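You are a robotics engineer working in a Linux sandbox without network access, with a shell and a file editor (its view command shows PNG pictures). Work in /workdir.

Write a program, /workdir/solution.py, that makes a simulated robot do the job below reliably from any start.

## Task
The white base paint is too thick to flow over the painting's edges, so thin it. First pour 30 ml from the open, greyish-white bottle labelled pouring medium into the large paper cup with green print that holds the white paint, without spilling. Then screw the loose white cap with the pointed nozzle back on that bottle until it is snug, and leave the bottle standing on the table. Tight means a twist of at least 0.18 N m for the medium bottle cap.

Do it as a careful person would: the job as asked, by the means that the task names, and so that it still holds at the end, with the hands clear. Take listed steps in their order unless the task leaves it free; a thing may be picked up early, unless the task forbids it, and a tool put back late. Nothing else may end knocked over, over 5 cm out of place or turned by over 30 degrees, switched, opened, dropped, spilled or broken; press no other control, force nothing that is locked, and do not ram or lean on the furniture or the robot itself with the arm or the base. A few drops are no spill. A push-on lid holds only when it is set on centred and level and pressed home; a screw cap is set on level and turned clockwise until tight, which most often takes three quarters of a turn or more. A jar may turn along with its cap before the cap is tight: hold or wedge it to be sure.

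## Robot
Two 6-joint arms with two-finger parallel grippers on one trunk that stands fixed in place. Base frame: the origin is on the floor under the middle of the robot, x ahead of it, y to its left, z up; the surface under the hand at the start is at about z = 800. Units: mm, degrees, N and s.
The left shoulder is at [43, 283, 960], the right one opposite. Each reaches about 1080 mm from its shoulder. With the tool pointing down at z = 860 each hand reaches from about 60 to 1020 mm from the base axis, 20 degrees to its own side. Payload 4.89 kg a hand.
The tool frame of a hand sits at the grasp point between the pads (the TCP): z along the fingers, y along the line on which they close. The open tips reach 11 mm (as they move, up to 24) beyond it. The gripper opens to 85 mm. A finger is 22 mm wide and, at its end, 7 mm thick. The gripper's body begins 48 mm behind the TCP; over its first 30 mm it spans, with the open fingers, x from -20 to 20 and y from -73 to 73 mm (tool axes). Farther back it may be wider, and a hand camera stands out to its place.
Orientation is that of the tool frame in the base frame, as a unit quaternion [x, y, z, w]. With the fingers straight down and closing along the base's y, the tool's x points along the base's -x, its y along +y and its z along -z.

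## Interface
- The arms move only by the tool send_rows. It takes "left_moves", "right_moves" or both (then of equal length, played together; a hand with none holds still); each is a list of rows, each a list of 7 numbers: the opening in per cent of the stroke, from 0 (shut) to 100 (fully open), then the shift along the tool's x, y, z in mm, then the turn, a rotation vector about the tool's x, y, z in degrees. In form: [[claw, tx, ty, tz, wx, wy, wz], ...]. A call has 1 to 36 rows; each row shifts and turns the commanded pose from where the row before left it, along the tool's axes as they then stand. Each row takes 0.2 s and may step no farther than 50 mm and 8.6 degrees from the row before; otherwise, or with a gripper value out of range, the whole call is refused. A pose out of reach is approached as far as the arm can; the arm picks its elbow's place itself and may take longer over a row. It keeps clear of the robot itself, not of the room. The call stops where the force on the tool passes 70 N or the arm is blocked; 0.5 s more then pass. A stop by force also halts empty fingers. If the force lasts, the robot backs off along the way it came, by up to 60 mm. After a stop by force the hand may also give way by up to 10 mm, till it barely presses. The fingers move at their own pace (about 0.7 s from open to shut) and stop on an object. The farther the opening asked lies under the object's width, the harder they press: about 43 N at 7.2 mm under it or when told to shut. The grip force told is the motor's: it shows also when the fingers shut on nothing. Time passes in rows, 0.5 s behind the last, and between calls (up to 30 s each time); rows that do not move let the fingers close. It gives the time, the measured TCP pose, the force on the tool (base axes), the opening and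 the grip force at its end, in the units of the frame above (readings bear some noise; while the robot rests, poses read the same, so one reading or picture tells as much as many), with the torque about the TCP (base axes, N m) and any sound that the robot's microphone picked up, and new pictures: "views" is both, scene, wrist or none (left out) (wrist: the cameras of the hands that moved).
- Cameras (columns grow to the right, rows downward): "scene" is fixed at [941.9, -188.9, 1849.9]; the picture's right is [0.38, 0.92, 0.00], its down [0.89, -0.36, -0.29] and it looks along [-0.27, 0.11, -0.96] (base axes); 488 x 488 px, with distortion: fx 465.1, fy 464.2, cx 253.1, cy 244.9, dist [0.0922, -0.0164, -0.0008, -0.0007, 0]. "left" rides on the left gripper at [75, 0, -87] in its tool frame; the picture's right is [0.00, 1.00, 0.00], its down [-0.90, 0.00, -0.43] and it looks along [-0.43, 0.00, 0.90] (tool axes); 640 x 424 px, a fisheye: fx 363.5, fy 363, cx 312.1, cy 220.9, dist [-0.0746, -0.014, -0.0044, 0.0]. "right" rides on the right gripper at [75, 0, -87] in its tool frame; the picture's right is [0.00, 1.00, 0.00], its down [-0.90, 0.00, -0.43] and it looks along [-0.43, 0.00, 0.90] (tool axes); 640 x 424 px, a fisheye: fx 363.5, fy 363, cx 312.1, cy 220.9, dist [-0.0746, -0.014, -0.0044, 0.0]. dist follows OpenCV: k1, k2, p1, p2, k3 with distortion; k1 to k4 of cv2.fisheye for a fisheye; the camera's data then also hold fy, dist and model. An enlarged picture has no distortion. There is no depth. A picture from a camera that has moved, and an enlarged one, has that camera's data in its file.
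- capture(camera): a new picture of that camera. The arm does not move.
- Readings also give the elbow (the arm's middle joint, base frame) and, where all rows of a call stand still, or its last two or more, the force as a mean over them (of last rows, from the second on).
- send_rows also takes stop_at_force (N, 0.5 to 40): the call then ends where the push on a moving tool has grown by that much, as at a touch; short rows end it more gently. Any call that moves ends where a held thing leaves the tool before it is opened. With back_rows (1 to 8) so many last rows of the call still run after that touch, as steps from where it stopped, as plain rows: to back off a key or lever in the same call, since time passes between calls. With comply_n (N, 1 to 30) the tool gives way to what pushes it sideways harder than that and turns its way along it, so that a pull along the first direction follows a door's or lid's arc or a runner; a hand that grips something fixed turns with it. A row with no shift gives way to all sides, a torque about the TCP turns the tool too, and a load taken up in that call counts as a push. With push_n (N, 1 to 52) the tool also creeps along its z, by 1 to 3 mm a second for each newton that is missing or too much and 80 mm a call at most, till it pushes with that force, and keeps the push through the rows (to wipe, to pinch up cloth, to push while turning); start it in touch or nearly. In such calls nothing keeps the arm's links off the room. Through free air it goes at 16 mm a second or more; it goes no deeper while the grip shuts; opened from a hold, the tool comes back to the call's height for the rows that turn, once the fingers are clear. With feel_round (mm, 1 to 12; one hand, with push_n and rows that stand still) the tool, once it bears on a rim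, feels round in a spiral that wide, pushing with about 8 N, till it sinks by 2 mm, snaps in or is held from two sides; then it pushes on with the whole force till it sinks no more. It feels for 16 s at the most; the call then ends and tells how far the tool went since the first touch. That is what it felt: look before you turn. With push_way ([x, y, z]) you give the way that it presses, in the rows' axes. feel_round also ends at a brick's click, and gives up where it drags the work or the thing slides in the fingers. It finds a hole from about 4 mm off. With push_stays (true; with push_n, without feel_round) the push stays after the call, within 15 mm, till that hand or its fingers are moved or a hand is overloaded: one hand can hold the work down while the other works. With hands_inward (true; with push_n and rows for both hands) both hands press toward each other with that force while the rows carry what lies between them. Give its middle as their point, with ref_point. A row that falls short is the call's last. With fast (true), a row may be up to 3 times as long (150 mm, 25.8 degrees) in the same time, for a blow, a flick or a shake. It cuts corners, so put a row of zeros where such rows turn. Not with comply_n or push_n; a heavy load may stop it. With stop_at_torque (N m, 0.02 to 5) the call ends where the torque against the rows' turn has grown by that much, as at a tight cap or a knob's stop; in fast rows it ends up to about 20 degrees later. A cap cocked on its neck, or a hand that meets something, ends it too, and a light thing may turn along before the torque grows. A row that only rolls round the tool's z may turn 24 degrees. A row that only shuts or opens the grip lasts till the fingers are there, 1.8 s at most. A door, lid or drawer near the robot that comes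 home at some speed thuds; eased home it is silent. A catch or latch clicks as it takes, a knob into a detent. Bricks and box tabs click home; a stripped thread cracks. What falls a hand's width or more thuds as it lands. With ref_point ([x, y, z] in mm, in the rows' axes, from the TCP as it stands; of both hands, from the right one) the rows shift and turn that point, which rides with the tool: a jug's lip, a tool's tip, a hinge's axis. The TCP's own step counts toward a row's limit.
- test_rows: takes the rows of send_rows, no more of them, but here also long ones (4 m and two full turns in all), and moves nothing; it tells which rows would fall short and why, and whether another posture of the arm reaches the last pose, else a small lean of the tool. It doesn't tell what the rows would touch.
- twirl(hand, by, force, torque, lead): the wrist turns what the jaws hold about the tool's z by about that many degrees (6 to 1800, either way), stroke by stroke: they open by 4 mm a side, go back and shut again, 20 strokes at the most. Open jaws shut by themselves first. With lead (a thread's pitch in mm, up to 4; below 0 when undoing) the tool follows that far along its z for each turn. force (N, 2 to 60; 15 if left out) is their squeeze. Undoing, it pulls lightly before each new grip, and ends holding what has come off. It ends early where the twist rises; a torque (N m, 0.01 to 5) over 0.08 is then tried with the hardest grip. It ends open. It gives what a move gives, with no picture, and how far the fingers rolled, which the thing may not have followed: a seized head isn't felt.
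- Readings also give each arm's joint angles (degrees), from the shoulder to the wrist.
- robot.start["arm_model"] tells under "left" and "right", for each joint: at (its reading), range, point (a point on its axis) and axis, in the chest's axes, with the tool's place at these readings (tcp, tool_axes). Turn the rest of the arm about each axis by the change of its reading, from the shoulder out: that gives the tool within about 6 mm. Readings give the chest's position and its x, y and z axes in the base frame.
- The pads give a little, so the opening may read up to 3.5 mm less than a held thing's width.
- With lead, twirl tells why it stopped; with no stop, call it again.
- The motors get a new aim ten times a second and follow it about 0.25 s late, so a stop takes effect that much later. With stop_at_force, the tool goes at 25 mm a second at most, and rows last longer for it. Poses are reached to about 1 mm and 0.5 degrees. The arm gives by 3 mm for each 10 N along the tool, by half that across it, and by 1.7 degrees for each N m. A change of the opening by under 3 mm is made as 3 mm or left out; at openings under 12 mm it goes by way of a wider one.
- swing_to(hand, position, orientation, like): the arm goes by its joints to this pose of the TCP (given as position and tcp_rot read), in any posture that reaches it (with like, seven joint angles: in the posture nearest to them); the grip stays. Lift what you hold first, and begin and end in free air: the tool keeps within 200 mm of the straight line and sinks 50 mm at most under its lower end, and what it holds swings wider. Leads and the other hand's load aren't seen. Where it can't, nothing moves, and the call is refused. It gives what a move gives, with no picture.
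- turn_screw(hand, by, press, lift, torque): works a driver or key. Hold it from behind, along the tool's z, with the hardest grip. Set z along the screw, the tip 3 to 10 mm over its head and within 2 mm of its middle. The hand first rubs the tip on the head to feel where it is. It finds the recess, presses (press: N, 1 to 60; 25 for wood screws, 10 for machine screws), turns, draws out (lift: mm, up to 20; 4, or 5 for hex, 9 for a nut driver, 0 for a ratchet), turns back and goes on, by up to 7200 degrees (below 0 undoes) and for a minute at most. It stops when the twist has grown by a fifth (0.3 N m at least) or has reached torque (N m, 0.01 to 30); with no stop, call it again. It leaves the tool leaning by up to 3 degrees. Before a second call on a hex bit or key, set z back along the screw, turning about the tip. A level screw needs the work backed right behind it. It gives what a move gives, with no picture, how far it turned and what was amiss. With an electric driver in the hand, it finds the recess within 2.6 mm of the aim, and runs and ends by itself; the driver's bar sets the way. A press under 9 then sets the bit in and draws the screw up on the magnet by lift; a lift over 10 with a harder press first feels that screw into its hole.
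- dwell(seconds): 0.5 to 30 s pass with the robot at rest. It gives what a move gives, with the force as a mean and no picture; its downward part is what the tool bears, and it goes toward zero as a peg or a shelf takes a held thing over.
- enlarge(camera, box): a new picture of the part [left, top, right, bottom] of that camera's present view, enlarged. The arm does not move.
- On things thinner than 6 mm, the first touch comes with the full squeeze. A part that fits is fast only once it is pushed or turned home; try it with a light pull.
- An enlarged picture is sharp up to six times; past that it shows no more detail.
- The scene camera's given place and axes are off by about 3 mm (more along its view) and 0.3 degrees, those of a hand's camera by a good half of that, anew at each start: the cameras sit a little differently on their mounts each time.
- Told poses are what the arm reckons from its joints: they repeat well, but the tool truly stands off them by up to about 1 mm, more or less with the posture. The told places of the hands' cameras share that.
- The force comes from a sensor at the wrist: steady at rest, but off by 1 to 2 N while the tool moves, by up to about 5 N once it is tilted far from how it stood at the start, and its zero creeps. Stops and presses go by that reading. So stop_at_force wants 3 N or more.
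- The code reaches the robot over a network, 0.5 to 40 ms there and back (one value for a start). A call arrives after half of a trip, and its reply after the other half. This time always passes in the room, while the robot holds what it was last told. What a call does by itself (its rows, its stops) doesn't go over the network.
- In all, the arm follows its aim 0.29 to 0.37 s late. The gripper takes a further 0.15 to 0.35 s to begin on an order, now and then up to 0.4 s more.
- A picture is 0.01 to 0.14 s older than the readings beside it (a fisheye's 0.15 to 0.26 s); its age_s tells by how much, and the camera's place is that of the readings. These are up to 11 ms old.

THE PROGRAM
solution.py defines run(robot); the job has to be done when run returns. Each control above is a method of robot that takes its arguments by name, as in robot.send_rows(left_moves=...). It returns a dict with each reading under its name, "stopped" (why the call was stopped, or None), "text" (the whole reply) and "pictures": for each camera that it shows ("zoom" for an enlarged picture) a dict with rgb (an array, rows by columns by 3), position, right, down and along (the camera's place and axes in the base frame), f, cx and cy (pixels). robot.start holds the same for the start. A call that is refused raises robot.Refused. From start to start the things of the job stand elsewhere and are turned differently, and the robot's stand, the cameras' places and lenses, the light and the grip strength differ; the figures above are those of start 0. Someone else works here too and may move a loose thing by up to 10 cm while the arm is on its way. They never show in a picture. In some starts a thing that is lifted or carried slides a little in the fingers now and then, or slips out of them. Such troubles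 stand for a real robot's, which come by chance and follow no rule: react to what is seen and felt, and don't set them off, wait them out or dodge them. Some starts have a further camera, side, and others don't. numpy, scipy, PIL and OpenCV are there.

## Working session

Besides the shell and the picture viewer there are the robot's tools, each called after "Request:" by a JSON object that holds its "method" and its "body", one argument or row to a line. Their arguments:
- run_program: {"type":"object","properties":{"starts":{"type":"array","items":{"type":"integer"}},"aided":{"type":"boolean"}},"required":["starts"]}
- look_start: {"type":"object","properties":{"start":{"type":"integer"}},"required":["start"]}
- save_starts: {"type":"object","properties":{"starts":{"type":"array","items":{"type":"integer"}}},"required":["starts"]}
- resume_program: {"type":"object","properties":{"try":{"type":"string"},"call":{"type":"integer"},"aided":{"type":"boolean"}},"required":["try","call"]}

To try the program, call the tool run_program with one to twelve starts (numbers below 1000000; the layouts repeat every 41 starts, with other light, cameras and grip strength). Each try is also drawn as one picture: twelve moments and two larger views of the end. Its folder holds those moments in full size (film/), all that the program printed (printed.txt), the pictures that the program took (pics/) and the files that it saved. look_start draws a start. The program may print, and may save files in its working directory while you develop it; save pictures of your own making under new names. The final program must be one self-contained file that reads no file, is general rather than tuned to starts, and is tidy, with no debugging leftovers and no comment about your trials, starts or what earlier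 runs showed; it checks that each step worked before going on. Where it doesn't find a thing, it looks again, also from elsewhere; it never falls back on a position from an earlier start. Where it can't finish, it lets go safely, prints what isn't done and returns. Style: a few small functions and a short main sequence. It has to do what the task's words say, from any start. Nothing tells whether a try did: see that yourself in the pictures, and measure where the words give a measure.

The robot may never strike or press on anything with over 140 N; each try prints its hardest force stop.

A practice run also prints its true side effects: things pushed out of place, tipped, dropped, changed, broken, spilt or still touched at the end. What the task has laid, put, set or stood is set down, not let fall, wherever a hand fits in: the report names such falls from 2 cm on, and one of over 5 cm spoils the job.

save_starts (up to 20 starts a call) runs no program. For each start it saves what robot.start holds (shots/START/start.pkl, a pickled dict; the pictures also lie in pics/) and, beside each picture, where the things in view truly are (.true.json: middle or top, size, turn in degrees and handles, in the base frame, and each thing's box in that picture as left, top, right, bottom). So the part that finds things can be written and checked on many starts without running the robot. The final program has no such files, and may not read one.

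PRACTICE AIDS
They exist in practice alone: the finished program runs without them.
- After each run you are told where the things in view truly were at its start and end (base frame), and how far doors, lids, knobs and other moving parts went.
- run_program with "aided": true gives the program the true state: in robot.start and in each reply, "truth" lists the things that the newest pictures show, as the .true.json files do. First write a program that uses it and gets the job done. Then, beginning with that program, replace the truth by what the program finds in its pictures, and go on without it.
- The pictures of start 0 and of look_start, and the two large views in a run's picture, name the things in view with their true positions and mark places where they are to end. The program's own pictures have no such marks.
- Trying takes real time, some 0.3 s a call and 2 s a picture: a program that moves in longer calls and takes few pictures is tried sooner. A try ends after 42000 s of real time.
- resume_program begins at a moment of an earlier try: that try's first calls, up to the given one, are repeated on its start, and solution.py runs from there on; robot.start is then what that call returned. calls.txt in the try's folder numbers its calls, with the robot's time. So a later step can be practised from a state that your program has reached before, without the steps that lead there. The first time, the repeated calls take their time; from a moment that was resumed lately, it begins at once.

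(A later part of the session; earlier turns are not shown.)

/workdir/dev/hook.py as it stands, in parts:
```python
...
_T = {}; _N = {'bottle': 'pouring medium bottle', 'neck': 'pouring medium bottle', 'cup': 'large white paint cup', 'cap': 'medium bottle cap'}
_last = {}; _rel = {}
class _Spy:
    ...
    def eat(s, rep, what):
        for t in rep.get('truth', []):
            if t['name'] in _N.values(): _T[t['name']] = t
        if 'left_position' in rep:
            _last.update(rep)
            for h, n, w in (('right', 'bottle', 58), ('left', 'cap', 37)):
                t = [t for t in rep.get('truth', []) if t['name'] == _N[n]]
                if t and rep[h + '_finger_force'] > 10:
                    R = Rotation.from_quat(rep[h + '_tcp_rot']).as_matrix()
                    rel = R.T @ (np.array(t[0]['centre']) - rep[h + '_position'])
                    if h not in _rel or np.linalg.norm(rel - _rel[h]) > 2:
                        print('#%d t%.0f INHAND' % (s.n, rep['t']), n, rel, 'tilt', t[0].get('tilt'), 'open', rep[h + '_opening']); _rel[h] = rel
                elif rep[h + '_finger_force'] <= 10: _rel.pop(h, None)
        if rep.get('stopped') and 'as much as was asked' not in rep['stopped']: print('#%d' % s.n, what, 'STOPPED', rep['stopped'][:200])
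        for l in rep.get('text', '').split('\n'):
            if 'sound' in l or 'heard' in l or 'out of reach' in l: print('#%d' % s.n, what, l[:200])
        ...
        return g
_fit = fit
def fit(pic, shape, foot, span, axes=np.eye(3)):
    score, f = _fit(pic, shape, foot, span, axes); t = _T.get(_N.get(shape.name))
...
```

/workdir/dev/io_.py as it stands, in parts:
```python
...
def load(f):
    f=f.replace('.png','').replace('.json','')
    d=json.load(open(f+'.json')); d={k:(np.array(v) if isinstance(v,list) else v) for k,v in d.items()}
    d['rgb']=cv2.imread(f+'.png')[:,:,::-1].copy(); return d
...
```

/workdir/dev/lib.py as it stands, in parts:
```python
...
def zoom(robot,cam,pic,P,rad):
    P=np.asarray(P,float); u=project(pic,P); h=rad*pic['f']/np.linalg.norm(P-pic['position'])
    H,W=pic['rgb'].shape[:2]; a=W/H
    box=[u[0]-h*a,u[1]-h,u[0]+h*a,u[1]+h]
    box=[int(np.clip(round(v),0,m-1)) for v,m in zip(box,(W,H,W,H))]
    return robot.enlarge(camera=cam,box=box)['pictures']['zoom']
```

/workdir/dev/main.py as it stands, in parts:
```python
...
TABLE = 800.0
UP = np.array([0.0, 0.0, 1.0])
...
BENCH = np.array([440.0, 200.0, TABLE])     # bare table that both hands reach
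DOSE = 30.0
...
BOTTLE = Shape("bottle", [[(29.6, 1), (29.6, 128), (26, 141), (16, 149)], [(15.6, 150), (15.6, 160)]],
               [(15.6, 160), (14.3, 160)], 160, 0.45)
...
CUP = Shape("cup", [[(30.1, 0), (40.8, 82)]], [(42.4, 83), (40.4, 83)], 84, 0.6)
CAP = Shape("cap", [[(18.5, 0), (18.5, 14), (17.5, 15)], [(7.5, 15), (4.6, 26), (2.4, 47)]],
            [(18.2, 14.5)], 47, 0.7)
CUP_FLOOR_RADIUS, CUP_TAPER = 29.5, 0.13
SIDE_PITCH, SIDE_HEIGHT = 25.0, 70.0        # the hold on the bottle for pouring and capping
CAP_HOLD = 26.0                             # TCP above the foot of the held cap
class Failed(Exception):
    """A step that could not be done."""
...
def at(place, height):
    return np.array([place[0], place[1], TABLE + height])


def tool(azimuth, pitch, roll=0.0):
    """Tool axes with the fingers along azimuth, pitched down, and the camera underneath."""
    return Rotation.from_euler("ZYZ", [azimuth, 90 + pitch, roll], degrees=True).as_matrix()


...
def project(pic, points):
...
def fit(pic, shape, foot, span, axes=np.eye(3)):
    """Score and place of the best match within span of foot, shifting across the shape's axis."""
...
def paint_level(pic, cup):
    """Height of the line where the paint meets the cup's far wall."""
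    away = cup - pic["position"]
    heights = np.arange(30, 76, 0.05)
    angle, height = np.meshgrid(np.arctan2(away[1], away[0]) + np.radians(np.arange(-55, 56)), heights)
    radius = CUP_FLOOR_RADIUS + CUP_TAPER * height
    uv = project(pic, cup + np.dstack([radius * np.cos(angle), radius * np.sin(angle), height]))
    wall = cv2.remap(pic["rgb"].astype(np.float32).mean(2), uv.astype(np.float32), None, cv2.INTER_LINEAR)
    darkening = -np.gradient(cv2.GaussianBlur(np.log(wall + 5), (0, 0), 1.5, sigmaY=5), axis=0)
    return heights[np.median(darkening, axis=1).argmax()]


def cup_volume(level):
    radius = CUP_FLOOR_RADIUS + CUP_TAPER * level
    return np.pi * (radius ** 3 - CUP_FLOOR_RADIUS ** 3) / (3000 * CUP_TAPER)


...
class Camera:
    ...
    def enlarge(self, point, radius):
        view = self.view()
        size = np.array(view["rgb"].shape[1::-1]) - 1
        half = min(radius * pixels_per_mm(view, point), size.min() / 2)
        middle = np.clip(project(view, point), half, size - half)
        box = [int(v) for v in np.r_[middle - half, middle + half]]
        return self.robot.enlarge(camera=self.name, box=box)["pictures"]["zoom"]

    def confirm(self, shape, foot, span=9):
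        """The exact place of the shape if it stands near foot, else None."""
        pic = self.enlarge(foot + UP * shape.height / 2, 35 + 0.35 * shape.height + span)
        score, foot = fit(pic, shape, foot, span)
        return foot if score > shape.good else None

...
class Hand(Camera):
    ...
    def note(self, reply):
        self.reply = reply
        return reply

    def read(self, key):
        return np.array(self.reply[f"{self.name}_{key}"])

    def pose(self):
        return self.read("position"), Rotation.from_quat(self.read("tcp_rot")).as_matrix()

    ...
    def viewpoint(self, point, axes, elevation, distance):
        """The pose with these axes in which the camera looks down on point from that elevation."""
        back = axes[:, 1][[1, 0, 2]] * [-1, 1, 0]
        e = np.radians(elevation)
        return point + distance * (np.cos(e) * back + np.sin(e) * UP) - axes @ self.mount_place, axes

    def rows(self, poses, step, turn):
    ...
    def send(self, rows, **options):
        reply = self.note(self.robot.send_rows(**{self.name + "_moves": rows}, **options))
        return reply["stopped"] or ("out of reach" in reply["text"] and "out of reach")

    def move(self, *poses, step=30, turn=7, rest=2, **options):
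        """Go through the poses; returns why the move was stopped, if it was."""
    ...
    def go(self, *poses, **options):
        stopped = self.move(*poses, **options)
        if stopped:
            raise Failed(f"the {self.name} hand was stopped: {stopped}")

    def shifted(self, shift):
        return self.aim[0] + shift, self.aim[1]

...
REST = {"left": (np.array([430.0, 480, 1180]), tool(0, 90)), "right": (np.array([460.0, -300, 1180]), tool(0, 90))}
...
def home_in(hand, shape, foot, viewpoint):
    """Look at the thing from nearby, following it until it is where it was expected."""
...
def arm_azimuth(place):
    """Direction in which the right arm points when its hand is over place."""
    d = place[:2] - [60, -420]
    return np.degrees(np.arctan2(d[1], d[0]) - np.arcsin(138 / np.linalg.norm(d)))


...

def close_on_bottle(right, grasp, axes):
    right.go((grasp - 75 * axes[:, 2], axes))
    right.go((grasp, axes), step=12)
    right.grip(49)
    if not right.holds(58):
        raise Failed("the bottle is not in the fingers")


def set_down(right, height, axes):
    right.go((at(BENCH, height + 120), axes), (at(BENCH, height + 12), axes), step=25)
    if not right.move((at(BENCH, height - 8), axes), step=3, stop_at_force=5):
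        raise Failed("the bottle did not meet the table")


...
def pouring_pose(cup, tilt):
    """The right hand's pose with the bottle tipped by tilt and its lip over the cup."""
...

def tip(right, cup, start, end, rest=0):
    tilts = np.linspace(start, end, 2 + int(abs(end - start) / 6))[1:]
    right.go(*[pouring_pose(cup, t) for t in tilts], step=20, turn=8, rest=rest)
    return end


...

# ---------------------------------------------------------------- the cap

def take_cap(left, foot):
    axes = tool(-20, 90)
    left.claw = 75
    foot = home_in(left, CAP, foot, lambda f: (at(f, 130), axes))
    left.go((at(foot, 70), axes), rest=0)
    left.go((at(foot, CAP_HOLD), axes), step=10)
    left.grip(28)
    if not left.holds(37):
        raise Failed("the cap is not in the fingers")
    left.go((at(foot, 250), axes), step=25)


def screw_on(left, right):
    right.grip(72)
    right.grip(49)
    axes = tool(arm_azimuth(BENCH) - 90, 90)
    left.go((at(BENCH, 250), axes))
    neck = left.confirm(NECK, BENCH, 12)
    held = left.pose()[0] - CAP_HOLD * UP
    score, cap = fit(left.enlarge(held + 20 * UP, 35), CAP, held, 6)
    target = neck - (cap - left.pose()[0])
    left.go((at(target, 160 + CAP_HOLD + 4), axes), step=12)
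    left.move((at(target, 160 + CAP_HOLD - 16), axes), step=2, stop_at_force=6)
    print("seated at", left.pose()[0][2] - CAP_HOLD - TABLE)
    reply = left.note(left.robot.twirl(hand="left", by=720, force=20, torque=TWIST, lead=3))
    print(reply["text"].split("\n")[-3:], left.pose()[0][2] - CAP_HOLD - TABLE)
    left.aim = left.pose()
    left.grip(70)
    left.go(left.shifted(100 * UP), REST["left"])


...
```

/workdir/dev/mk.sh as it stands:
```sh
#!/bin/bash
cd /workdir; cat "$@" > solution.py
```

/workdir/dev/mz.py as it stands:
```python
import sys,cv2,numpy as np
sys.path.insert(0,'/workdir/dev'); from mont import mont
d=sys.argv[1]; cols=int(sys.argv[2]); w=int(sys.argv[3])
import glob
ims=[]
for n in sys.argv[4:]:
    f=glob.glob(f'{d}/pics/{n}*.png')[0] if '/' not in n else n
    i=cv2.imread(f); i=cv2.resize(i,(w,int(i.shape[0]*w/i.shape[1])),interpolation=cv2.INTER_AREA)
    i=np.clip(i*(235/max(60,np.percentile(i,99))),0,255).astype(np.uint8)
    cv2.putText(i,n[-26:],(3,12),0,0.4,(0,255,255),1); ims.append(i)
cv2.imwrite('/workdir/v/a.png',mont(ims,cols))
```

View /workdir/start0/pics/000_scene.png

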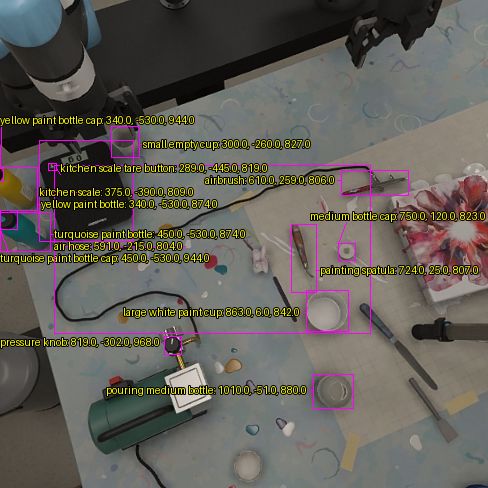

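```bash
cd /workdir; ls runs/009_start1 runs/009_start1/film; ls runs/009_start1/pics | wc -l; cat runs/009_start1/printed.txt | cut -c1-220; tail -30 runs/009_start1/calls.txt | cut -c1-200; nproc
```

```text
runs/009_start1:
calls.txt
film
film.png
pics
printed.txt
solution.py

runs/009_start1/film:
00_0s.png
01_12s.png
02_33s.png
03_45s.png
04_57s.png
05_73s.png
06_84s.png
07_100s.png
08_114s.png
09_128s.png
10_179s.png
11_190s.png
138
#6 fit bottle s 0.90 at [ 972.6 -130.1  800. ] moved 0 err [-5.4 -1.1] cam z 2194
#11 fit cup s 1.20 at [ 857.4 -132.1  800. ] moved 3 err [-5.6 -1.1] cam z 2194
#16 fit cap s 1.48 at [693.6  19.5 800. ] moved 1 err [-6.4 -0.5] cam z 2194
#18 fit bottle s 0.65 at [ 973.8 -129.   800. ] moved 2 err [-4.2  0. ] cam z 1097
#22 t18 INHAND bottle [17.4 -0.4 33.7] tilt 0 open 58.0
#29 fit bottle s 0.74 at [440.9 204.  800. ] moved 4 err [-4.1 -2. ] cam z 1098
#33 t42 INHAND bottle [-11.    0.5   0.9] tilt 0 open 58.0
#36 fit cup s 1.00 at [ 864.6 -131.2  800. ] moved 7 err [ 1.6 -0.2] cam z 1136
tilt 62.0 t 60.6 v 0.2
tilt 64.0 t 61.5 v 0.2
tilt 66.0 t 62.4 v 1.0
tilt 66.3 t 63.3 v 0.0
tilt 68.3 t 64.2 v -0.6
tilt 70.3 t 65.0 v 0.0
tilt 72.3 t 65.9 v -0.2
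tilt 74.3 t 66.8 v 0.0
tilt 76.3 t 67.7 v -1.4
tilt 78.3 t 68.5 v -0.4
tilt 80.3 t 69.4 v -0.2
tilt 81.0 t 70.3 v 0.0
tilt 81.7 t 71.2 v 0.0
tilt 82.4 t 72.0 v -1.4
tilt 83.1 t 72.9 v -0.8
tilt 83.8 t 73.8 v -0.6
tilt 84.5 t 74.7 v -1.2
tilt 85.2 t 75.6 v -0.8
tilt 85.9 t 76.4 v -1.4
tilt 86.6 t 77.3 v -0.4
tilt 87.3 t 78.2 v -1.0
tilt 88.0 t 79.1 v -2.9
tilt 88.7 t 80.0 v -3.3
tilt 89.4 t 80.8 v 1.4
tilt 89.4 t 81.7 v 4.0
tilt 89.0 t 82.6 v 5.3
tilt 89.0 t 84.1 v 4.6
tilt 89.3 t 85.0 v 11.1
tilt 89.3 t 85.8 v 10.9
tilt 88.9 t 86.7 v 10.7
tilt 89.2 t 87.6 v 10.9
tilt 89.5 t 88.5 v 11.3
tilt 89.8 t 89.3 v 14.2
tilt 89.8 t 90.2 v 16.6
tilt 89.8 t 91.1 v 17.0
tilt 89.8 t 92.0 v 17.0
tilt 90.1 t 92.8 v 16.8
tilt 90.4 t 93.7 v 18.6
tilt 90.7 t 94.6 v 19.7
tilt 90.7 t 95.5 v 24.8
   rest t 96.8 v 27.3
   rest t 98.3 v 30.2
   rest t 99.9 v 29.1
   rest t 101.5 v 29.3
poured 29.333845408238687
#135 fit cap s 1.49 at [701.3  20.4 800. ] moved 8 err [1.3 0.4] cam z 1017
#138 t132 INHAND cap [0.2 0.7 2.3] tilt 0 open 36.8
#141 t138 INHAND bottle [-10.8   0.    1.2] tilt 0 open 58.0
#143 fit neck s 0.61 at [444.9 204.8 800. ] moved 7 err [1.9 0.8] cam z 1137
#144 fit cap s 0.80 at [ 440.6  199.1 1023.7] moved 2 err [ 1.6 -0.9] cam z 1137
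seated at 160.29999999999995
#147 t179 INHAND cap [-0.5  0.5 15.8] tilt 0 open 14.4
#147 twirl STOPPED the grip shut on nothing
['fingers rolled: 300.0', 'strokes: 3', 'stopped: the grip shut on nothing'] 162.79999999999995
END {'pouring medium bottle': ([443.0, 204.0, 880.0], 0, [800.0, 960.0]), 'large white paint cup': ([863.0, -131.0, 842.0], 0, [800.0, 884.0]), 'medium bottle cap': ([443.0, 204.0, 973.0], 0, [949.0, 996.0])}
123 98.4 s enlarge
124 99.9 s dwell
125 100.0 s enlarge
126 101.5 s dwell
127 101.5 s enlarge
128 103.1 s dwell
129 106.3 s send_rows
130 108.5 s send_rows
131 114.1 s send_rows
132 120.0 s send_rows
133 121.8 s send_rows
134 126.8 s send_rows
135 126.8 s enlarge
136 128.2 s send_rows
137 130.2 s send_rows
138 132.4 s send_rows
139 135.2 s send_rows
140 136.6 s send_rows
141 138.4 s send_rows
142 141.6 s send_rows
143 141.7 s enlarge
144 141.9 s enlarge
145 144.2 s send_rows
146 145.7 s send_rows
147 179.1 s twirl
148 180.9 s send_rows
149 184.7 s send_rows
150 186.3 s send_rows
151 188.1 s send_rows
152 190.3 s send_rows
2
```

```bash
cd /workdir; cat dev/t11.py; ls runs/009_start1/pics | head -20; ls runs/009_start1/pics | tail -20; python3 dev/mz.py runs/009_start1 3 400 021 050 058 2>&1 | tail -1
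```

```text
import sys,glob; sys.path.insert(0,'/workdir/dev')
from main import *; from io_ import *; from mont import mont
d=sys.argv[1]; C=np.array([float(sys.argv[2]),float(sys.argv[3]),800])
fs=[f for f in sorted(glob.glob(d+'/pics/*zoom.png')) if abs(load(f)['position'][2]-1136)<3 and load(f)['position'][0]>600]
ims=[]
for k in map(int,sys.argv[4:]):
    pic=load(fs[k]); v=C-pic['position']; a0=np.arctan2(v[1],v[0])
    PH,Z=np.meshgrid(a0+np.radians(np.arange(-90,90,.5)),np.arange(64,38,-.14)); r=29.5+.13*Z
    uv=project(pic,C+np.stack([r*np.cos(PH),r*np.sin(PH),Z],-1)).astype(np.float32)
    im=stretch(cv2.remap(pic['rgb'],uv[...,0],uv[...,1],cv2.INTER_CUBIC),3,99.5)[:,:,::-1].copy()
    z=paint_level(pic,C); y=int((64-z)/.14); cv2.line(im,(0,y),(25,y),(0,0,255)); cv2.putText(im,'%d %s %.2f'%(k,fs[k][-12:-9],z),(4,14),0,.45,(0,255,255)); ims.append(im)
cv2.imwrite('v/b.png',mont(ims,4)); print(len(fs))
000_left.json
000_left.png
000_right.json
000_right.png
000_scene.json
000_scene.png
002_zoom.json
002_zoom.png
003_zoom.json
003_zoom.png
004_zoom.json
004_zoom.png
005_zoom.json
005_zoom.png
006_zoom.json
006_zoom.png
007_zoom.json
007_zoom.png
008_zoom.json
008_zoom.png
130_zoom.json
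130_zoom.png
133_zoom.json
133_zoom.png
135_zoom.json
135_zoom.png
137_zoom.json
137_zoom.png
139_zoom.json
139_zoom.png
142_zoom.json
142_zoom.png
144_zoom.json
144_zoom.png
155_zoom.json
155_zoom.png
165_zoom.json
165_zoom.png
166_zoom.json
166_zoom.png
IndexError: list index out of range
```

```bash
cd /workdir; python3 dev/t11.py runs/009_start1 864.6 -131.3 0 14 22 26 30 36 40 44; python3 dev/mz.py runs/009_start1 3 420 050 112 144
```

```text
46Traceback (most recent call last):
  File "/workdir/dev/mz.py", line 7, in <module>
    f=glob.glob(f'{d}/pics/{n}*.png')[0] if '/' not in n else n
      ~~~~~~~~~~~~~~~~~~~~~~~~~~~~~~~^^^
IndexError: list index out of range
```

View /workdir/v/b.png

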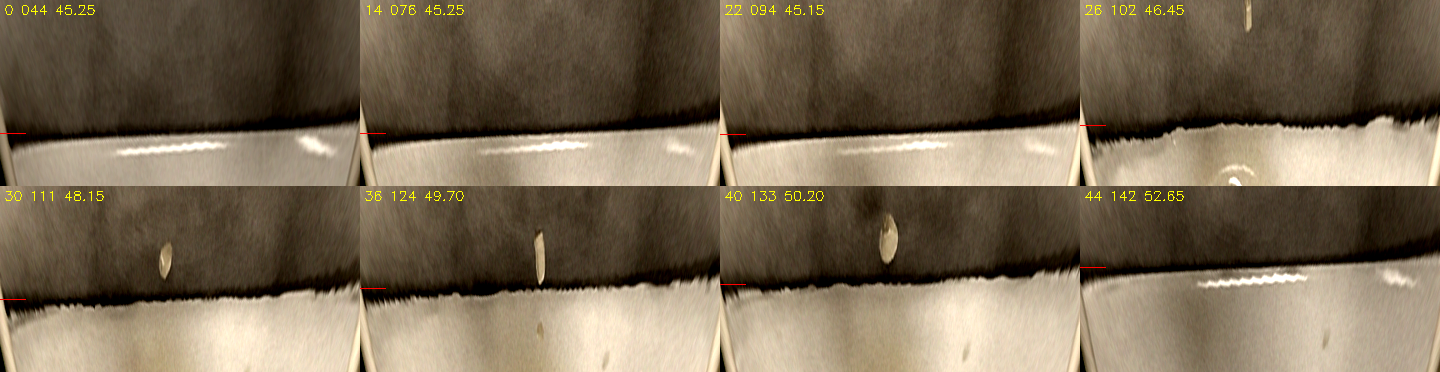

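```bash
cd /workdir; cat > dev/t13.py <<'E'
import sys,glob,time; sys.path.insert(0,'/workdir/dev')
from main import *; from io_ import *
def level2(pic, cup, w=55):
    away = cup - pic["position"]
    heights = np.arange(30, 76, 0.05)
    angle, height = np.meshgrid(np.arctan2(away[1], away[0]) + np.radians(np.arange(-w, w+1)), heights)
    radius = CUP_FLOOR_RADIUS + CUP_TAPER * height
    uv = project(pic, cup + np.dstack([radius * np.cos(angle), radius * np.sin(angle), height]))
    wall = cv2.remap(pic["rgb"].astype(np.float32).mean(2), uv.astype(np.float32), None, cv2.INTER_LINEAR)
    darkening = -np.gradient(cv2.GaussianBlur(np.log(wall + 5), (0, 0), 1.5, sigmaY=5), axis=0)
    line=heights[darkening.argmax(0)]
    m=(line+line[::-1])/2
    return np.median(m), np.median(abs(np.diff(line,2))), np.median(abs(m-np.median(m)))
d=sys.argv[1]; C=np.array([float(sys.argv[2]),float(sys.argv[3]),800])
fs=[f for f in sorted(glob.glob(d+'/pics/*zoom.png')) if abs(load(f)['position'][2]-1136)<3 and load(f)['position'][0]>600]
v0=None
for f in fs:
    p=load(f); t=time.process_time(); l=level2(p,C); t=time.process_time()-t; t1=time.process_time(); s,c=fit(p,CUP,C,3); t1=time.process_time()-t1
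    if v0 is None: v0=cup_volume(l[0])
    print(f[-12:-9],'%.2f rough %.3f dev %.2f'%l,'v %.1f'%(cup_volume(l[0])-v0),'old %.1f'%(cup_volume(paint_level(p,C))-v0),'fit %.2f'%s,c[:2].round(1),'%.2f %.2f'%(t,t1))
E
python3 dev/t13.py runs/009_start1 864.6 -131.3 | awk 'NR<4 || NR>19'
```

```text
044 45.25 rough 0.050 dev 0.00 v 0.0 old 0.0 fit 1.00 [ 864.6 -131.2] 0.03 0.19
048 45.25 rough 0.050 dev 0.00 v 0.0 old 0.6 fit 1.11 [ 864.6 -131.5] 0.02 0.18
050 45.35 rough 0.000 dev 0.00 v 0.4 old 0.4 fit 1.09 [ 864.6 -131.6] 0.03 0.17
087 45.05 rough 0.050 dev 0.00 v -0.8 old -1.2 fit 1.03 [ 864.5 -131.1] 0.03 0.18
089 45.18 rough 0.050 dev 0.00 v -0.3 old -0.6 fit 1.03 [ 864.6 -131.2] 0.02 0.16
091 45.15 rough 0.050 dev 0.00 v -0.4 old 0.2 fit 1.02 [ 864.6 -131.2] 0.02 0.16
094 45.30 rough 0.050 dev 0.00 v 0.2 old -0.4 fit 1.00 [ 864.6 -131.3] 0.02 0.16
096 44.28 rough 0.050 dev 0.07 v -3.8 old -3.7 fit 0.97 [ 864.6 -131.3] 0.02 0.16
098 45.03 rough 0.050 dev 0.20 v -0.9 old -2.7 fit 0.98 [ 864.6 -131.2] 0.02 0.17
100 45.50 rough 0.050 dev 0.05 v 1.0 old 2.0 fit 0.99 [ 864.6 -131.1] 0.02 0.18
102 46.25 rough 0.050 dev 0.23 v 3.9 old 4.7 fit 0.99 [ 864.6 -131.3] 0.02 0.16
104 46.68 rough 0.050 dev 0.08 v 5.6 old 6.3 fit 0.98 [ 864.6 -131.1] 0.02 0.16
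107 46.95 rough 0.050 dev 0.08 v 6.7 old 5.1 fit 0.98 [ 864.6 -131.2] 0.02 0.17
109 48.00 rough 0.050 dev 0.10 v 10.9 old 11.7 fit 0.99 [ 864.6 -131.2] 0.02 0.16
111 48.05 rough 0.050 dev 0.08 v 11.1 old 11.5 fit 0.98 [ 864.6 -131.2] 0.02 0.16
113 48.03 rough 0.000 dev 0.10 v 11.0 old 11.5 fit 0.99 [ 864.6 -131.2] 0.02 0.17
115 48.05 rough 0.050 dev 0.08 v 11.1 old 11.5 fit 0.99 [ 864.6 -131.1] 0.02 0.16
117 48.20 rough 0.050 dev 0.10 v 11.7 old 11.9 fit 0.98 [ 864.6 -131.2] 0.02 0.16
120 49.20 rough 0.050 dev 0.10 v 15.8 old 14.8 fit 0.99 [ 864.6 -131.3] 0.02 0.16
122 49.38 rough 0.050 dev 0.07 v 16.5 old 17.2 fit 0.95 [ 864.6 -131.3] 0.02 0.18
124 49.48 rough 0.050 dev 0.10 v 16.9 old 17.8 fit 0.97 [ 864.6 -131.3] 0.02 0.16
126 49.58 rough 0.050 dev 0.10 v 17.3 old 17.6 fit 0.97 [ 864.6 -131.3] 0.03 0.16
128 49.58 rough 0.050 dev 0.13 v 17.3 old 17.4 fit 0.97 [ 864.6 -131.2] 0.02 0.15
130 50.33 rough 0.050 dev 0.08 v 20.3 old 19.2 fit 0.99 [ 864.6 -131.1] 0.02 0.15
133 50.53 rough 0.050 dev 0.12 v 21.2 old 19.8 fit 0.96 [ 864.6 -131.2] 0.02 0.15
135 51.28 rough 0.050 dev 0.15 v 24.2 old 25.4 fit 0.96 [ 864.6 -131.2] 0.02 0.15
137 51.98 rough 0.050 dev 0.05 v 27.1 old 27.2 fit 1.04 [ 864.5 -131.6] 0.02 0.16
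139 52.68 rough 0.050 dev 0.00 v 30.0 old 28.9 fit 1.05 [ 864.6 -131.4] 0.03 0.16
142 52.65 rough 0.050 dev 0.00 v 29.9 old 29.9 fit 1.04 [ 864.6 -131.4] 0.02 0.16
144 52.68 rough 0.050 dev 0.00 v 30.0 old 30.1 fit 1.05 [ 864.6 -131.4] 0.02 0.16
```

```bash
cd /workdir; cat > dev/e3.py <<'E'

def run(robot):
    np.set_printoptions(precision=1, suppress=True, linewidth=170)
    class H(Hand):
        def __init__(s, robot, name):
            s.robot, s.name = robot, name; s.note(robot.start); s.aim = s.pose(); s.claw = 100*28/85
    r=robot.dwell(seconds=0.5); robot.start.update(r)
    left = H(robot, "left"); p, axes = left.aim
    print(p, [ (t['name'],t['centre']) for t in r['truth'] if 'medium' in t['name']])
    def cap(): return [ (t['centre'],t.get('tilt'),t['foot_top_z']) for t in left.reply['truth'] if 'medium' in t['name']]
    for off in ([2,1],[-3,0],[0,3.5],[3,-3],[0,0]):
        target=np.array([443+off[0],204+off[1],800.])
        left.go((at(target, 160 + CAP_HOLD + 4), axes), step=12)
        s=left.move((at(target, 160 + CAP_HOLD - 16), axes), step=2, stop_at_force=6)
        print(off,'touch', left.pose()[0]-target-CAP_HOLD*UP, left.read('contact_force'), cap())
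        t=left.reply['t']
        s=left.send(left.rows([left.aim]*3,1,1), push_n=8, feel_round=6)
        print('   felt', s, left.pose()[0]-target-CAP_HOLD*UP, left.read('contact_force'), cap(), left.reply['t']-t)
        print('   ', [l for l in left.reply['text'].split('\n') if not l.startswith(('left_','right_','chest','truth'))])
        left.aim=left.pose()
        left.go(left.shifted(20*UP),step=5)
        print('   up', left.pose()[0], cap())
E
dev/mk.sh dev/main.py dev/e3.py
```

```text
(no output)
```

Request:
{"method": "resume_program", "body": {
  "try": "009_start1",
  "call": 144,
  "aided": true
}}

```text
start 1: the program ran to its end; ended at 205 s after 21 calls; force stops 0; side effects: medium is still touched; medium/cap is still touched; picture: runs/010_start1/film.png
truly, at the start (base frame, mm): pouring medium bottle middle [978.0, -129.0, 880.0], turned -25.0 degrees; large white paint cup middle [863.0, -131.0, 842.0], turned 173.0 degrees; pressure knob middle [769.0, -402.0, 968.0], turned to 120.0 degrees (shut 0.0, open 240.0); airbrush middle [560.0, 159.0, 806.0], turned 82.0 degrees; bleed valve middle [769.0, -402.0, 864.0], slid to -0.0 (shut 0.0, open 4.0); air hose middle [541.0, -316.0, 804.0]; turquoise paint bottle cap middle [400.0, -630.0, 944.0], turned -68.0 degrees; compressor switch middle [783.0, -535.0, 893.0], turned to 14.0 degrees (shut 14.0, open -14.0); wet painting middle [768.0, 271.0, 826.0], turned -96.0 degrees; medium bottle cap middle [700.0, 20.0, 823.0], turned -90.0 degrees; air compressor middle [821.0, -480.0, 897.0], turned -90.0 degrees; crumpled paper towel middle [643.0, -171.0, 808.0]; turquoise paint bottle middle [400.0, -630.0, 874.0], turned -68.0 degrees; yellow paint bottle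 cap middle [290.0, -630.0, 944.0], turned -89.0 degrees; painting spatula middle [674.0, -75.0, 807.0], turned -9.0 degrees; kitchen scale middle [325.0, -490.0, 809.0], turned -90.0 degrees
truly, at the end (base frame, mm): pouring medium bottle middle [443.0, 205.0, 880.0], turned 31.0 degrees; large white paint cup middle [863.0, -131.0, 842.0], turned 173.0 degrees; medium bottle cap middle [443.0, 206.0, 995.0], turned -113.0 degrees; airbrush middle [560.0, 159.0, 806.0], turned 82.0 degrees; airbrush trigger middle [593.0, 165.0, 807.0], slid to -0.0 (shut 0.0, open 4.0); wet painting middle [768.0, 271.0, 826.0], turned -96.0 degrees; painting spatula middle [674.0, -75.0, 807.0], turned -9.0 degrees; navy paint cup middle [632.0, 513.0, 827.0], turned -90.0 degrees; rose paint cup middle [712.0, 526.0, 827.0], turned -90.0 degrees; crumpled paper towel middle [643.0, -171.0, 808.0]; salmon paint cup middle [597.0, 600.0, 827.0], turned -90.0 degrees
truly, parts that move: pressure knob turns from 0 (shut) to 240 (open) degrees: 120 at the start, 120 to 120 on the way, 120 at the end; bleed valve slides from 0 (shut) to 4 (open) mm: -0 at the start, -0 to -0 on the way, -0 at the end; compressor switch turns from 14 (shut) to -14 (open) degrees: 14 at the start, 14 to 14 on the way, 14 at the end; first leg lock turns from 0 (shut) to 70 (open) degrees: -0 at the start, -0 to -0 on the way, -0 at the end; first tripod leg slides from 0 (shut) to 180 (open) mm: -0 at the start, -0 to -0 on the way, -0 at the end; airbrush trigger slides from 0 (shut) to 4 (open) mm: -0 at the start, -0 to -0 on the way, -0 at the end
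43.0, 204.0, 880.0], 0, [800.0, 960.0]), ([443.0, 205.0, 995.0], 0, [971.0, 1018.0])]
[0, 3.5] touch [ -0.2   0.3 160.4] [-0.1 -0.1  0.5] [([443.0, 204.0, 880.0], 0, [800.0, 960.0]), ([443.0, 208.0, 984.0], 0, [960.0, 1007.0])]
   felt stopped in row 3 (left hand): it sank and bears again, or is held from two sides; the commanded pose is now the measured one [ -0.5  -2.2 151.5] [-0.2 -0.2  1.8] [([443.0, 205.0, 880.0], 0, [800.0, 960.0]), ([442.0, 205.0, 975.0], 0, [951.0, 999.0])] 5.600000000000023
    ['t: 174.3', "left joints allow a turn about the tool's z of: [140.0, -200.0]", 'the left tool went since the first touch: [-0.5, -2.1, -8.7]', 'stopped in row 3 (left hand): it sank and bears again, or is held from two sides; the commanded pose is now the measured one']
   up [442.7 205.3 997.6] [([443.0, 205.0, 880.0], 0, [800.0, 960.0]), ([443.0, 205.0, 995.0], 0, [971.0, 1019.0])]
[3, -3] touch [  0.1  -0.5 160.2] [-0.2  0.4  0.5] [([443.0, 205.0, 880.0], 0, [800.0, 960.0]), ([446.0, 200.0, 984.0], 0, [960.0, 1007.0])]
   felt stopped in row 3 (left hand): it sank and bears again, or is held from two sides; the commanded pose is now the measured one [ -2.1   4.9 151.8] [-0.4  0.3  1.1] [([443.0, 205.0, 880.0], 1, [800.0, 961.0]), ([444.0, 206.0, 975.0], 1, [951.0, 999.0])] 13.399999999999977
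    ['t: 192.2', "left joints allow a turn about the tool's z of: [140.0, -200.0]", 'the left tool went since the first touch: [-2.4, 5.2, -8.7]', 'stopped in row 3 (left hand): it sank and bears again, or is held from two sides; the commanded pose is now the measured one']
   up [444.4 205.6 997.5] [([443.0, 205.0, 880.0], 1, [800.0, 961.0]), ([444.0, 206.0, 995.0], 1, [971.0, 1019.0])]
[0, 0] touch [ -0.2   0.1 160.5] [-0.3  0.2  1.2] [([443.0, 205.0, 880.0], 1, [800.0, 961.0]), ([443.0, 204.0, 984.0], 0, [960.0, 1008.0])]
   felt stopped in row 3 (left hand): it sank and bears again, or is held from two sides; the commanded pose is now the measured one [  0.7   2.1 151.6] [-0.4 -0.2  0.6] [([443.0, 205.0, 880.0], 1, [800.0, 961.0]), ([444.0, 206.0, 975.0], 1, [951.0, 999.0])] 6.5
    ['t: 203.2', "left joints allow a turn about the tool's z of: [140.0, -200.0]", 'the left tool went since the first touch: [0.7, 2.3, -8.7]', 'stopped in row 3 (left hand): it sank and bears again, or is held from two sides; the commanded pose is now the measured one']
   up [443.2 206.3 997.4] [([443.0, 205.0, 880.0], 1, [800.0, 961.0]), ([443.0, 206.0, 995.0], 1, [971.0, 1019.0])]
```

```bash
cd /workdir; ls runs; cut -c1-200 runs/010_start1/printed.txt | head -12; grep -n "def weigh" -A28 dev/job.py | head -50
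```

```text
002_start1
005_start0
006_start0
007_start0
008_start0
009_start1
010_start1
[ 438.9  199.6 1049.8] [('pouring medium bottle', [443.0, 204.0, 880.0]), ('medium bottle cap', [439.0, 200.0, 1047.0])]
[2, 1] touch [ -0.1  -0.4 160.1] [-0.5  0.5  1.9] [([443.0, 204.0, 880.0], 0, [800.0, 960.0]), ([445.0, 205.0, 983.0], 0, [960.0, 1007.0])]
   felt stopped in row 3 (left hand): it sank and bears again, or is held from two sides; the commanded pose is now the measured one [ -2.2  -1.  151.4] [0.5 0.8 1.4] [([443.0, 204.0, 880.0], 0, [800.
    ['t: 152.3', "left joints allow a turn about the tool's z of: [140.0, -200.0]", 'the left tool went since the first touch: [-2.2, -0.2, -8.7]', 'stopped in row 3 (left hand): it sank and bears aga
   up [442.8 204.3 997.1] [([443.0, 204.0, 880.0], 0, [800.0, 960.0]), ([443.0, 204.0, 994.0], 0, [971.0, 1018.0])]
[-3, 0] touch [  0.2   0.7 160.4] [-0.2  0.6  0.6] [([443.0, 204.0, 880.0], 0, [800.0, 960.0]), ([440.0, 205.0, 984.0], 0, [960.0, 1007.0])]
   felt stopped in row 3 (left hand): it sank and bears again, or is held from two sides; the commanded pose is now the measured one [  3.4   0.5 151.4] [-0.5  0.5  0.9] [([443.0, 204.0, 880.0], 0, [8
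    ['t: 164.2', "left joints allow a turn about the tool's z of: [140.0, -200.0]", 'the left tool went since the first touch: [3.2, 0.0, -8.7]', 'stopped in row 3 (left hand): it sank and bears again
   up [443.5 204.6 997.1] [([443.0, 204.0, 880.0], 0, [800.0, 960.0]), ([443.0, 205.0, 995.0], 0, [971.0, 1018.0])]
[0, 3.5] touch [ -0.2   0.3 160.4] [-0.1 -0.1  0.5] [([443.0, 204.0, 880.0], 0, [800.0, 960.0]), ([443.0, 208.0, 984.0], 0, [960.0, 1007.0])]
   felt stopped in row 3 (left hand): it sank and bears again, or is held from two sides; the commanded pose is now the measured one [ -0.5  -2.2 151.5] [-0.2 -0.2  1.8] [([443.0, 205.0, 880.0], 0, [8
    ['t: 174.3', "left joints allow a turn about the tool's z of: [140.0, -200.0]", 'the left tool went since the first touch: [-0.5, -2.1, -8.7]', 'stopped in row 3 (left hand): it sank and bears aga
26:def weigh(b,S):
27-    R=tool(armaz(W),90,180); R2=tool(0,90,180); b.grip['right']=100
28-    b.go('right',(at(W,1060),R),(at(W,971),R)); b.jaw('right',22,3)
29-    b.go('right',(at(W,1060),R),(at(S,1080),R2),(at(S,971+18+8),R2),step=25)
30-    b.go('right',(at(S,971+18-4),R2),step=3,stop_at_force=5); p=b.pose('right')[0]; b.jaw('right',70,3)
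31-    b.go('right',(at(S,1060),R2),([420,-150,1100],R2))
32-    zoom(b.robot,'scene',b.robot.start['pictures']['scene'],S+[-60,0,0],110)
33-    b.go('right',(at(S,1060),R2),(at(S,971+18),R2)); b.jaw('right',22,3)
34-    b.go('right',(at(S,1080),R2),(at(W,1060),R),(at(W,979),R),step=25)
35-    b.go('right',(at(W,967),R),step=3,stop_at_force=5); b.jaw('right',85,3)
36-    b.go('right',(at(W,1060),R))
37-def fetch(b,B):
38-    R=tool(armaz(B)-18,50,180); G=at(B,916); 
39-    b.go('right',(G-R[:,2]*100+[-60,0,60],R),(G-R[:,2]*100,R),(G,R),step=25,views='wrist')
40-    f0=meanF(b,'right'); b.jaw('right',50,3)
41-    b.go('right',(G+[0,0,120],R),step=15,views='both'); print('weight',meanF(b,'right')-f0)
42-    R=tool(armaz(W),50,180)
43-    b.go('right',(at(W,1036),R),(at(W,924),R),step=25)
44-    b.go('right',(at(W,912),R),step=3,stop_at_force=5); b.jaw('right',85,3)
45-    b.go('right',(at(W,916)-R[:,2]*100,R),views='both')
46-def sidegrip(b):
47-    R=tool(armaz(W),AL,180); G=at(W,800+HG)
48-    b.go('right',(at(W,916)-tool(armaz(W),50,180)[:,2]*120,tool(armaz(W),50,180)),(G-R[:,2]*70,R),(G,R),step=25,views='wrist')
49-    f0=meanF(b,'right'); b.jaw('right',50,3)
50-    b.go('right',(G+[0,0,120],R),step=15,views='both'); print('weight',meanF(b,'right')-f0)
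51-def pour(b,C):
52-    Rc=tool(-25,AL,180)
53-    b.go('right',(at(C,1000)+[-150,-60,0],tool(0,AL,180)),(at(C,1000)+[0,-75,0],Rc),step=25)
54-    b.go('right',*[pourpose(C,t) for t in (35,40,45,50)],step=12,turn=4)
```

```bash
cd /workdir; python3 - <<'E'
s=open('dev/main.py').read()
s=s.replace('''    return heights[np.median(darkening, axis=1).argmax()]
''','''    line = heights[darkening.argmax(axis=0)]
    return np.median(line + line[::-1]) / 2
''')
a=s.index('def tip(right'); b=s.index('# ---------------------------------------------------------------- the cap')
s=s[:a]+'''def tip(right, cup, start, end, rest=0, turn=6):
    tilts = np.linspace(start, end, 2 + int(abs(end - start) / turn))[1:]
    right.go(*[pouring_pose(cup, t) for t in tilts], step=20, turn=8, rest=rest)
    return end


def pour(left, right, cup):
    right.go(right.shifted(120 * UP), step=15)
    cup = home_in(left, CUP, cup, lambda f: left.viewpoint(at(f, 70), tool(-60, 65), 52, 340))
    right.go((at(cup, 195) + [-190, -60, 0], tool(0, SIDE_PITCH)), pouring_pose(cup, 1), step=25)
    tilt = tip(right, cup, 1, 50, rest=2)
    if left.confirm(CUP, cup, 3) is None:
        raise Failed("the cup has moved")

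    def volume():
        return cup_volume(paint_level(left.enlarge(at(cup, 70), 62), cup))

    before = volume()
    while abs(volume() - before) < 1.5:
        tilt = tip(right, cup, tilt, tilt + (2 if tilt < 70 else 1))
        if tilt > 115:
            raise Failed("the bottle ran dry")
    log = ["onset %.1f:" % tilt]
    while True:
        poured = volume() - before
        log.append("%.1f" % poured)
        if poured > DOSE - 12:
            break
        tilt = tip(right, cup, tilt, tilt + 0.2)
        if tilt > 115:
            raise Failed("the bottle ran dry")
    print(*log)
    for portion in range(12):
        tip(right, cup, tilt, tilt - 8, turn=4)
        right.note(right.robot.dwell(seconds=3))
        poured = volume() - before
        print("   tilt %.2f rest v %.1f" % (tilt, poured))
        if poured > DOSE - 1.2:
            break
        tilt = tip(right, cup, tilt - 8, tilt + (0.05 * (DOSE - poured) + 0.05 if portion else 0), rest=7, turn=2)
    tip(right, cup, tilt - 8, 1)
    right.go((at(cup, 195) + [-190, -60, 0], tool(0, SIDE_PITCH)), step=25)
    print("final %.1f" % (volume() - before), "before %.1f" % before)
    left.go(left.shifted([-100, 100, 60]), REST["left"])
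    set_down(right, SIDE_HEIGHT, tool(arm_azimuth(BENCH), SIDE_PITCH))
    return poured


'''+s[b:]
s=s.replace('''    print("seated at",''','''    if left.pose()[0][2] - CAP_HOLD - TABLE > 155:
        left.move(left.aim, push_n=8, feel_round=6)
    print("seated at",''')
s=s.replace('''def close_on_bottle(right, grasp, axes):
    right.go((grasp - 75 * axes[:, 2], axes))
''','''def close_on_bottle(right, grasp, axes):
    right.go((grasp - 75 * axes[:, 2], axes))
    if right.confirm(BOTTLE, at(grasp, 0), 9) is None:
        raise Failed("the bottle has moved")
''')
s=s.replace('''    left.go((at(foot, 70), axes), rest=0)
''','''    left.go((at(foot, 70), axes))
    if left.confirm(CAP, foot, 4) is None:
        raise Failed("the cap has moved")
''')
open('dev/main.py','w').write(s)

h=open('dev/hook.py').read()
h=h.replace('''            if t['name'] in _N.values(): _T[t['name']] = t
''','''            o = _A.get(t['name']); c = np.array(t.get('centre', t.get('top', [0,0,0])), float)
            held = (t['name'] == _N['bottle'] and _last.get('right_finger_force', 0) > 10) or (t['name'] == _N['cap'] and _last.get('left_finger_force', 0) > 10)
            if o is not None and not held and np.linalg.norm(c - o) > 3:
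                print('#%d t%.0f MOVED' % (s.n, rep.get('t', _last.get('t'))), t['name'], o, '->', c, 'tilt', t.get('tilt'), 'L', _last.get('left_position'), rep.get('left_position'), 'R', _last.get('right_position'), rep.get('right_position'))
            _A[t['name']] = c
            if t['name'] in _N.values(): _T[t['name']] = t
''').replace("_last = {};","_last = {}; _A = {};")
h=h.replace("if rep.get('stopped') and 'as much as was asked' not in rep['stopped']:","if rep.get('stopped') and 'as much as was asked' not in rep['stopped'] and 'it sank' not in rep['stopped']:")
h=h.replace('''_fit = fit
''','''import builtins
_log = open('log.txt', 'w')
def print(*a): builtins.print(*a, file=_log, flush=True)
_fit = fit
''')
open('dev/hook.py','w').write(h)
E
dev/mk.sh dev/main.py dev/hook.py; python3 -c "import ast;ast.parse(open('/workdir/solution.py').read())"
```

```text
(no output)
```

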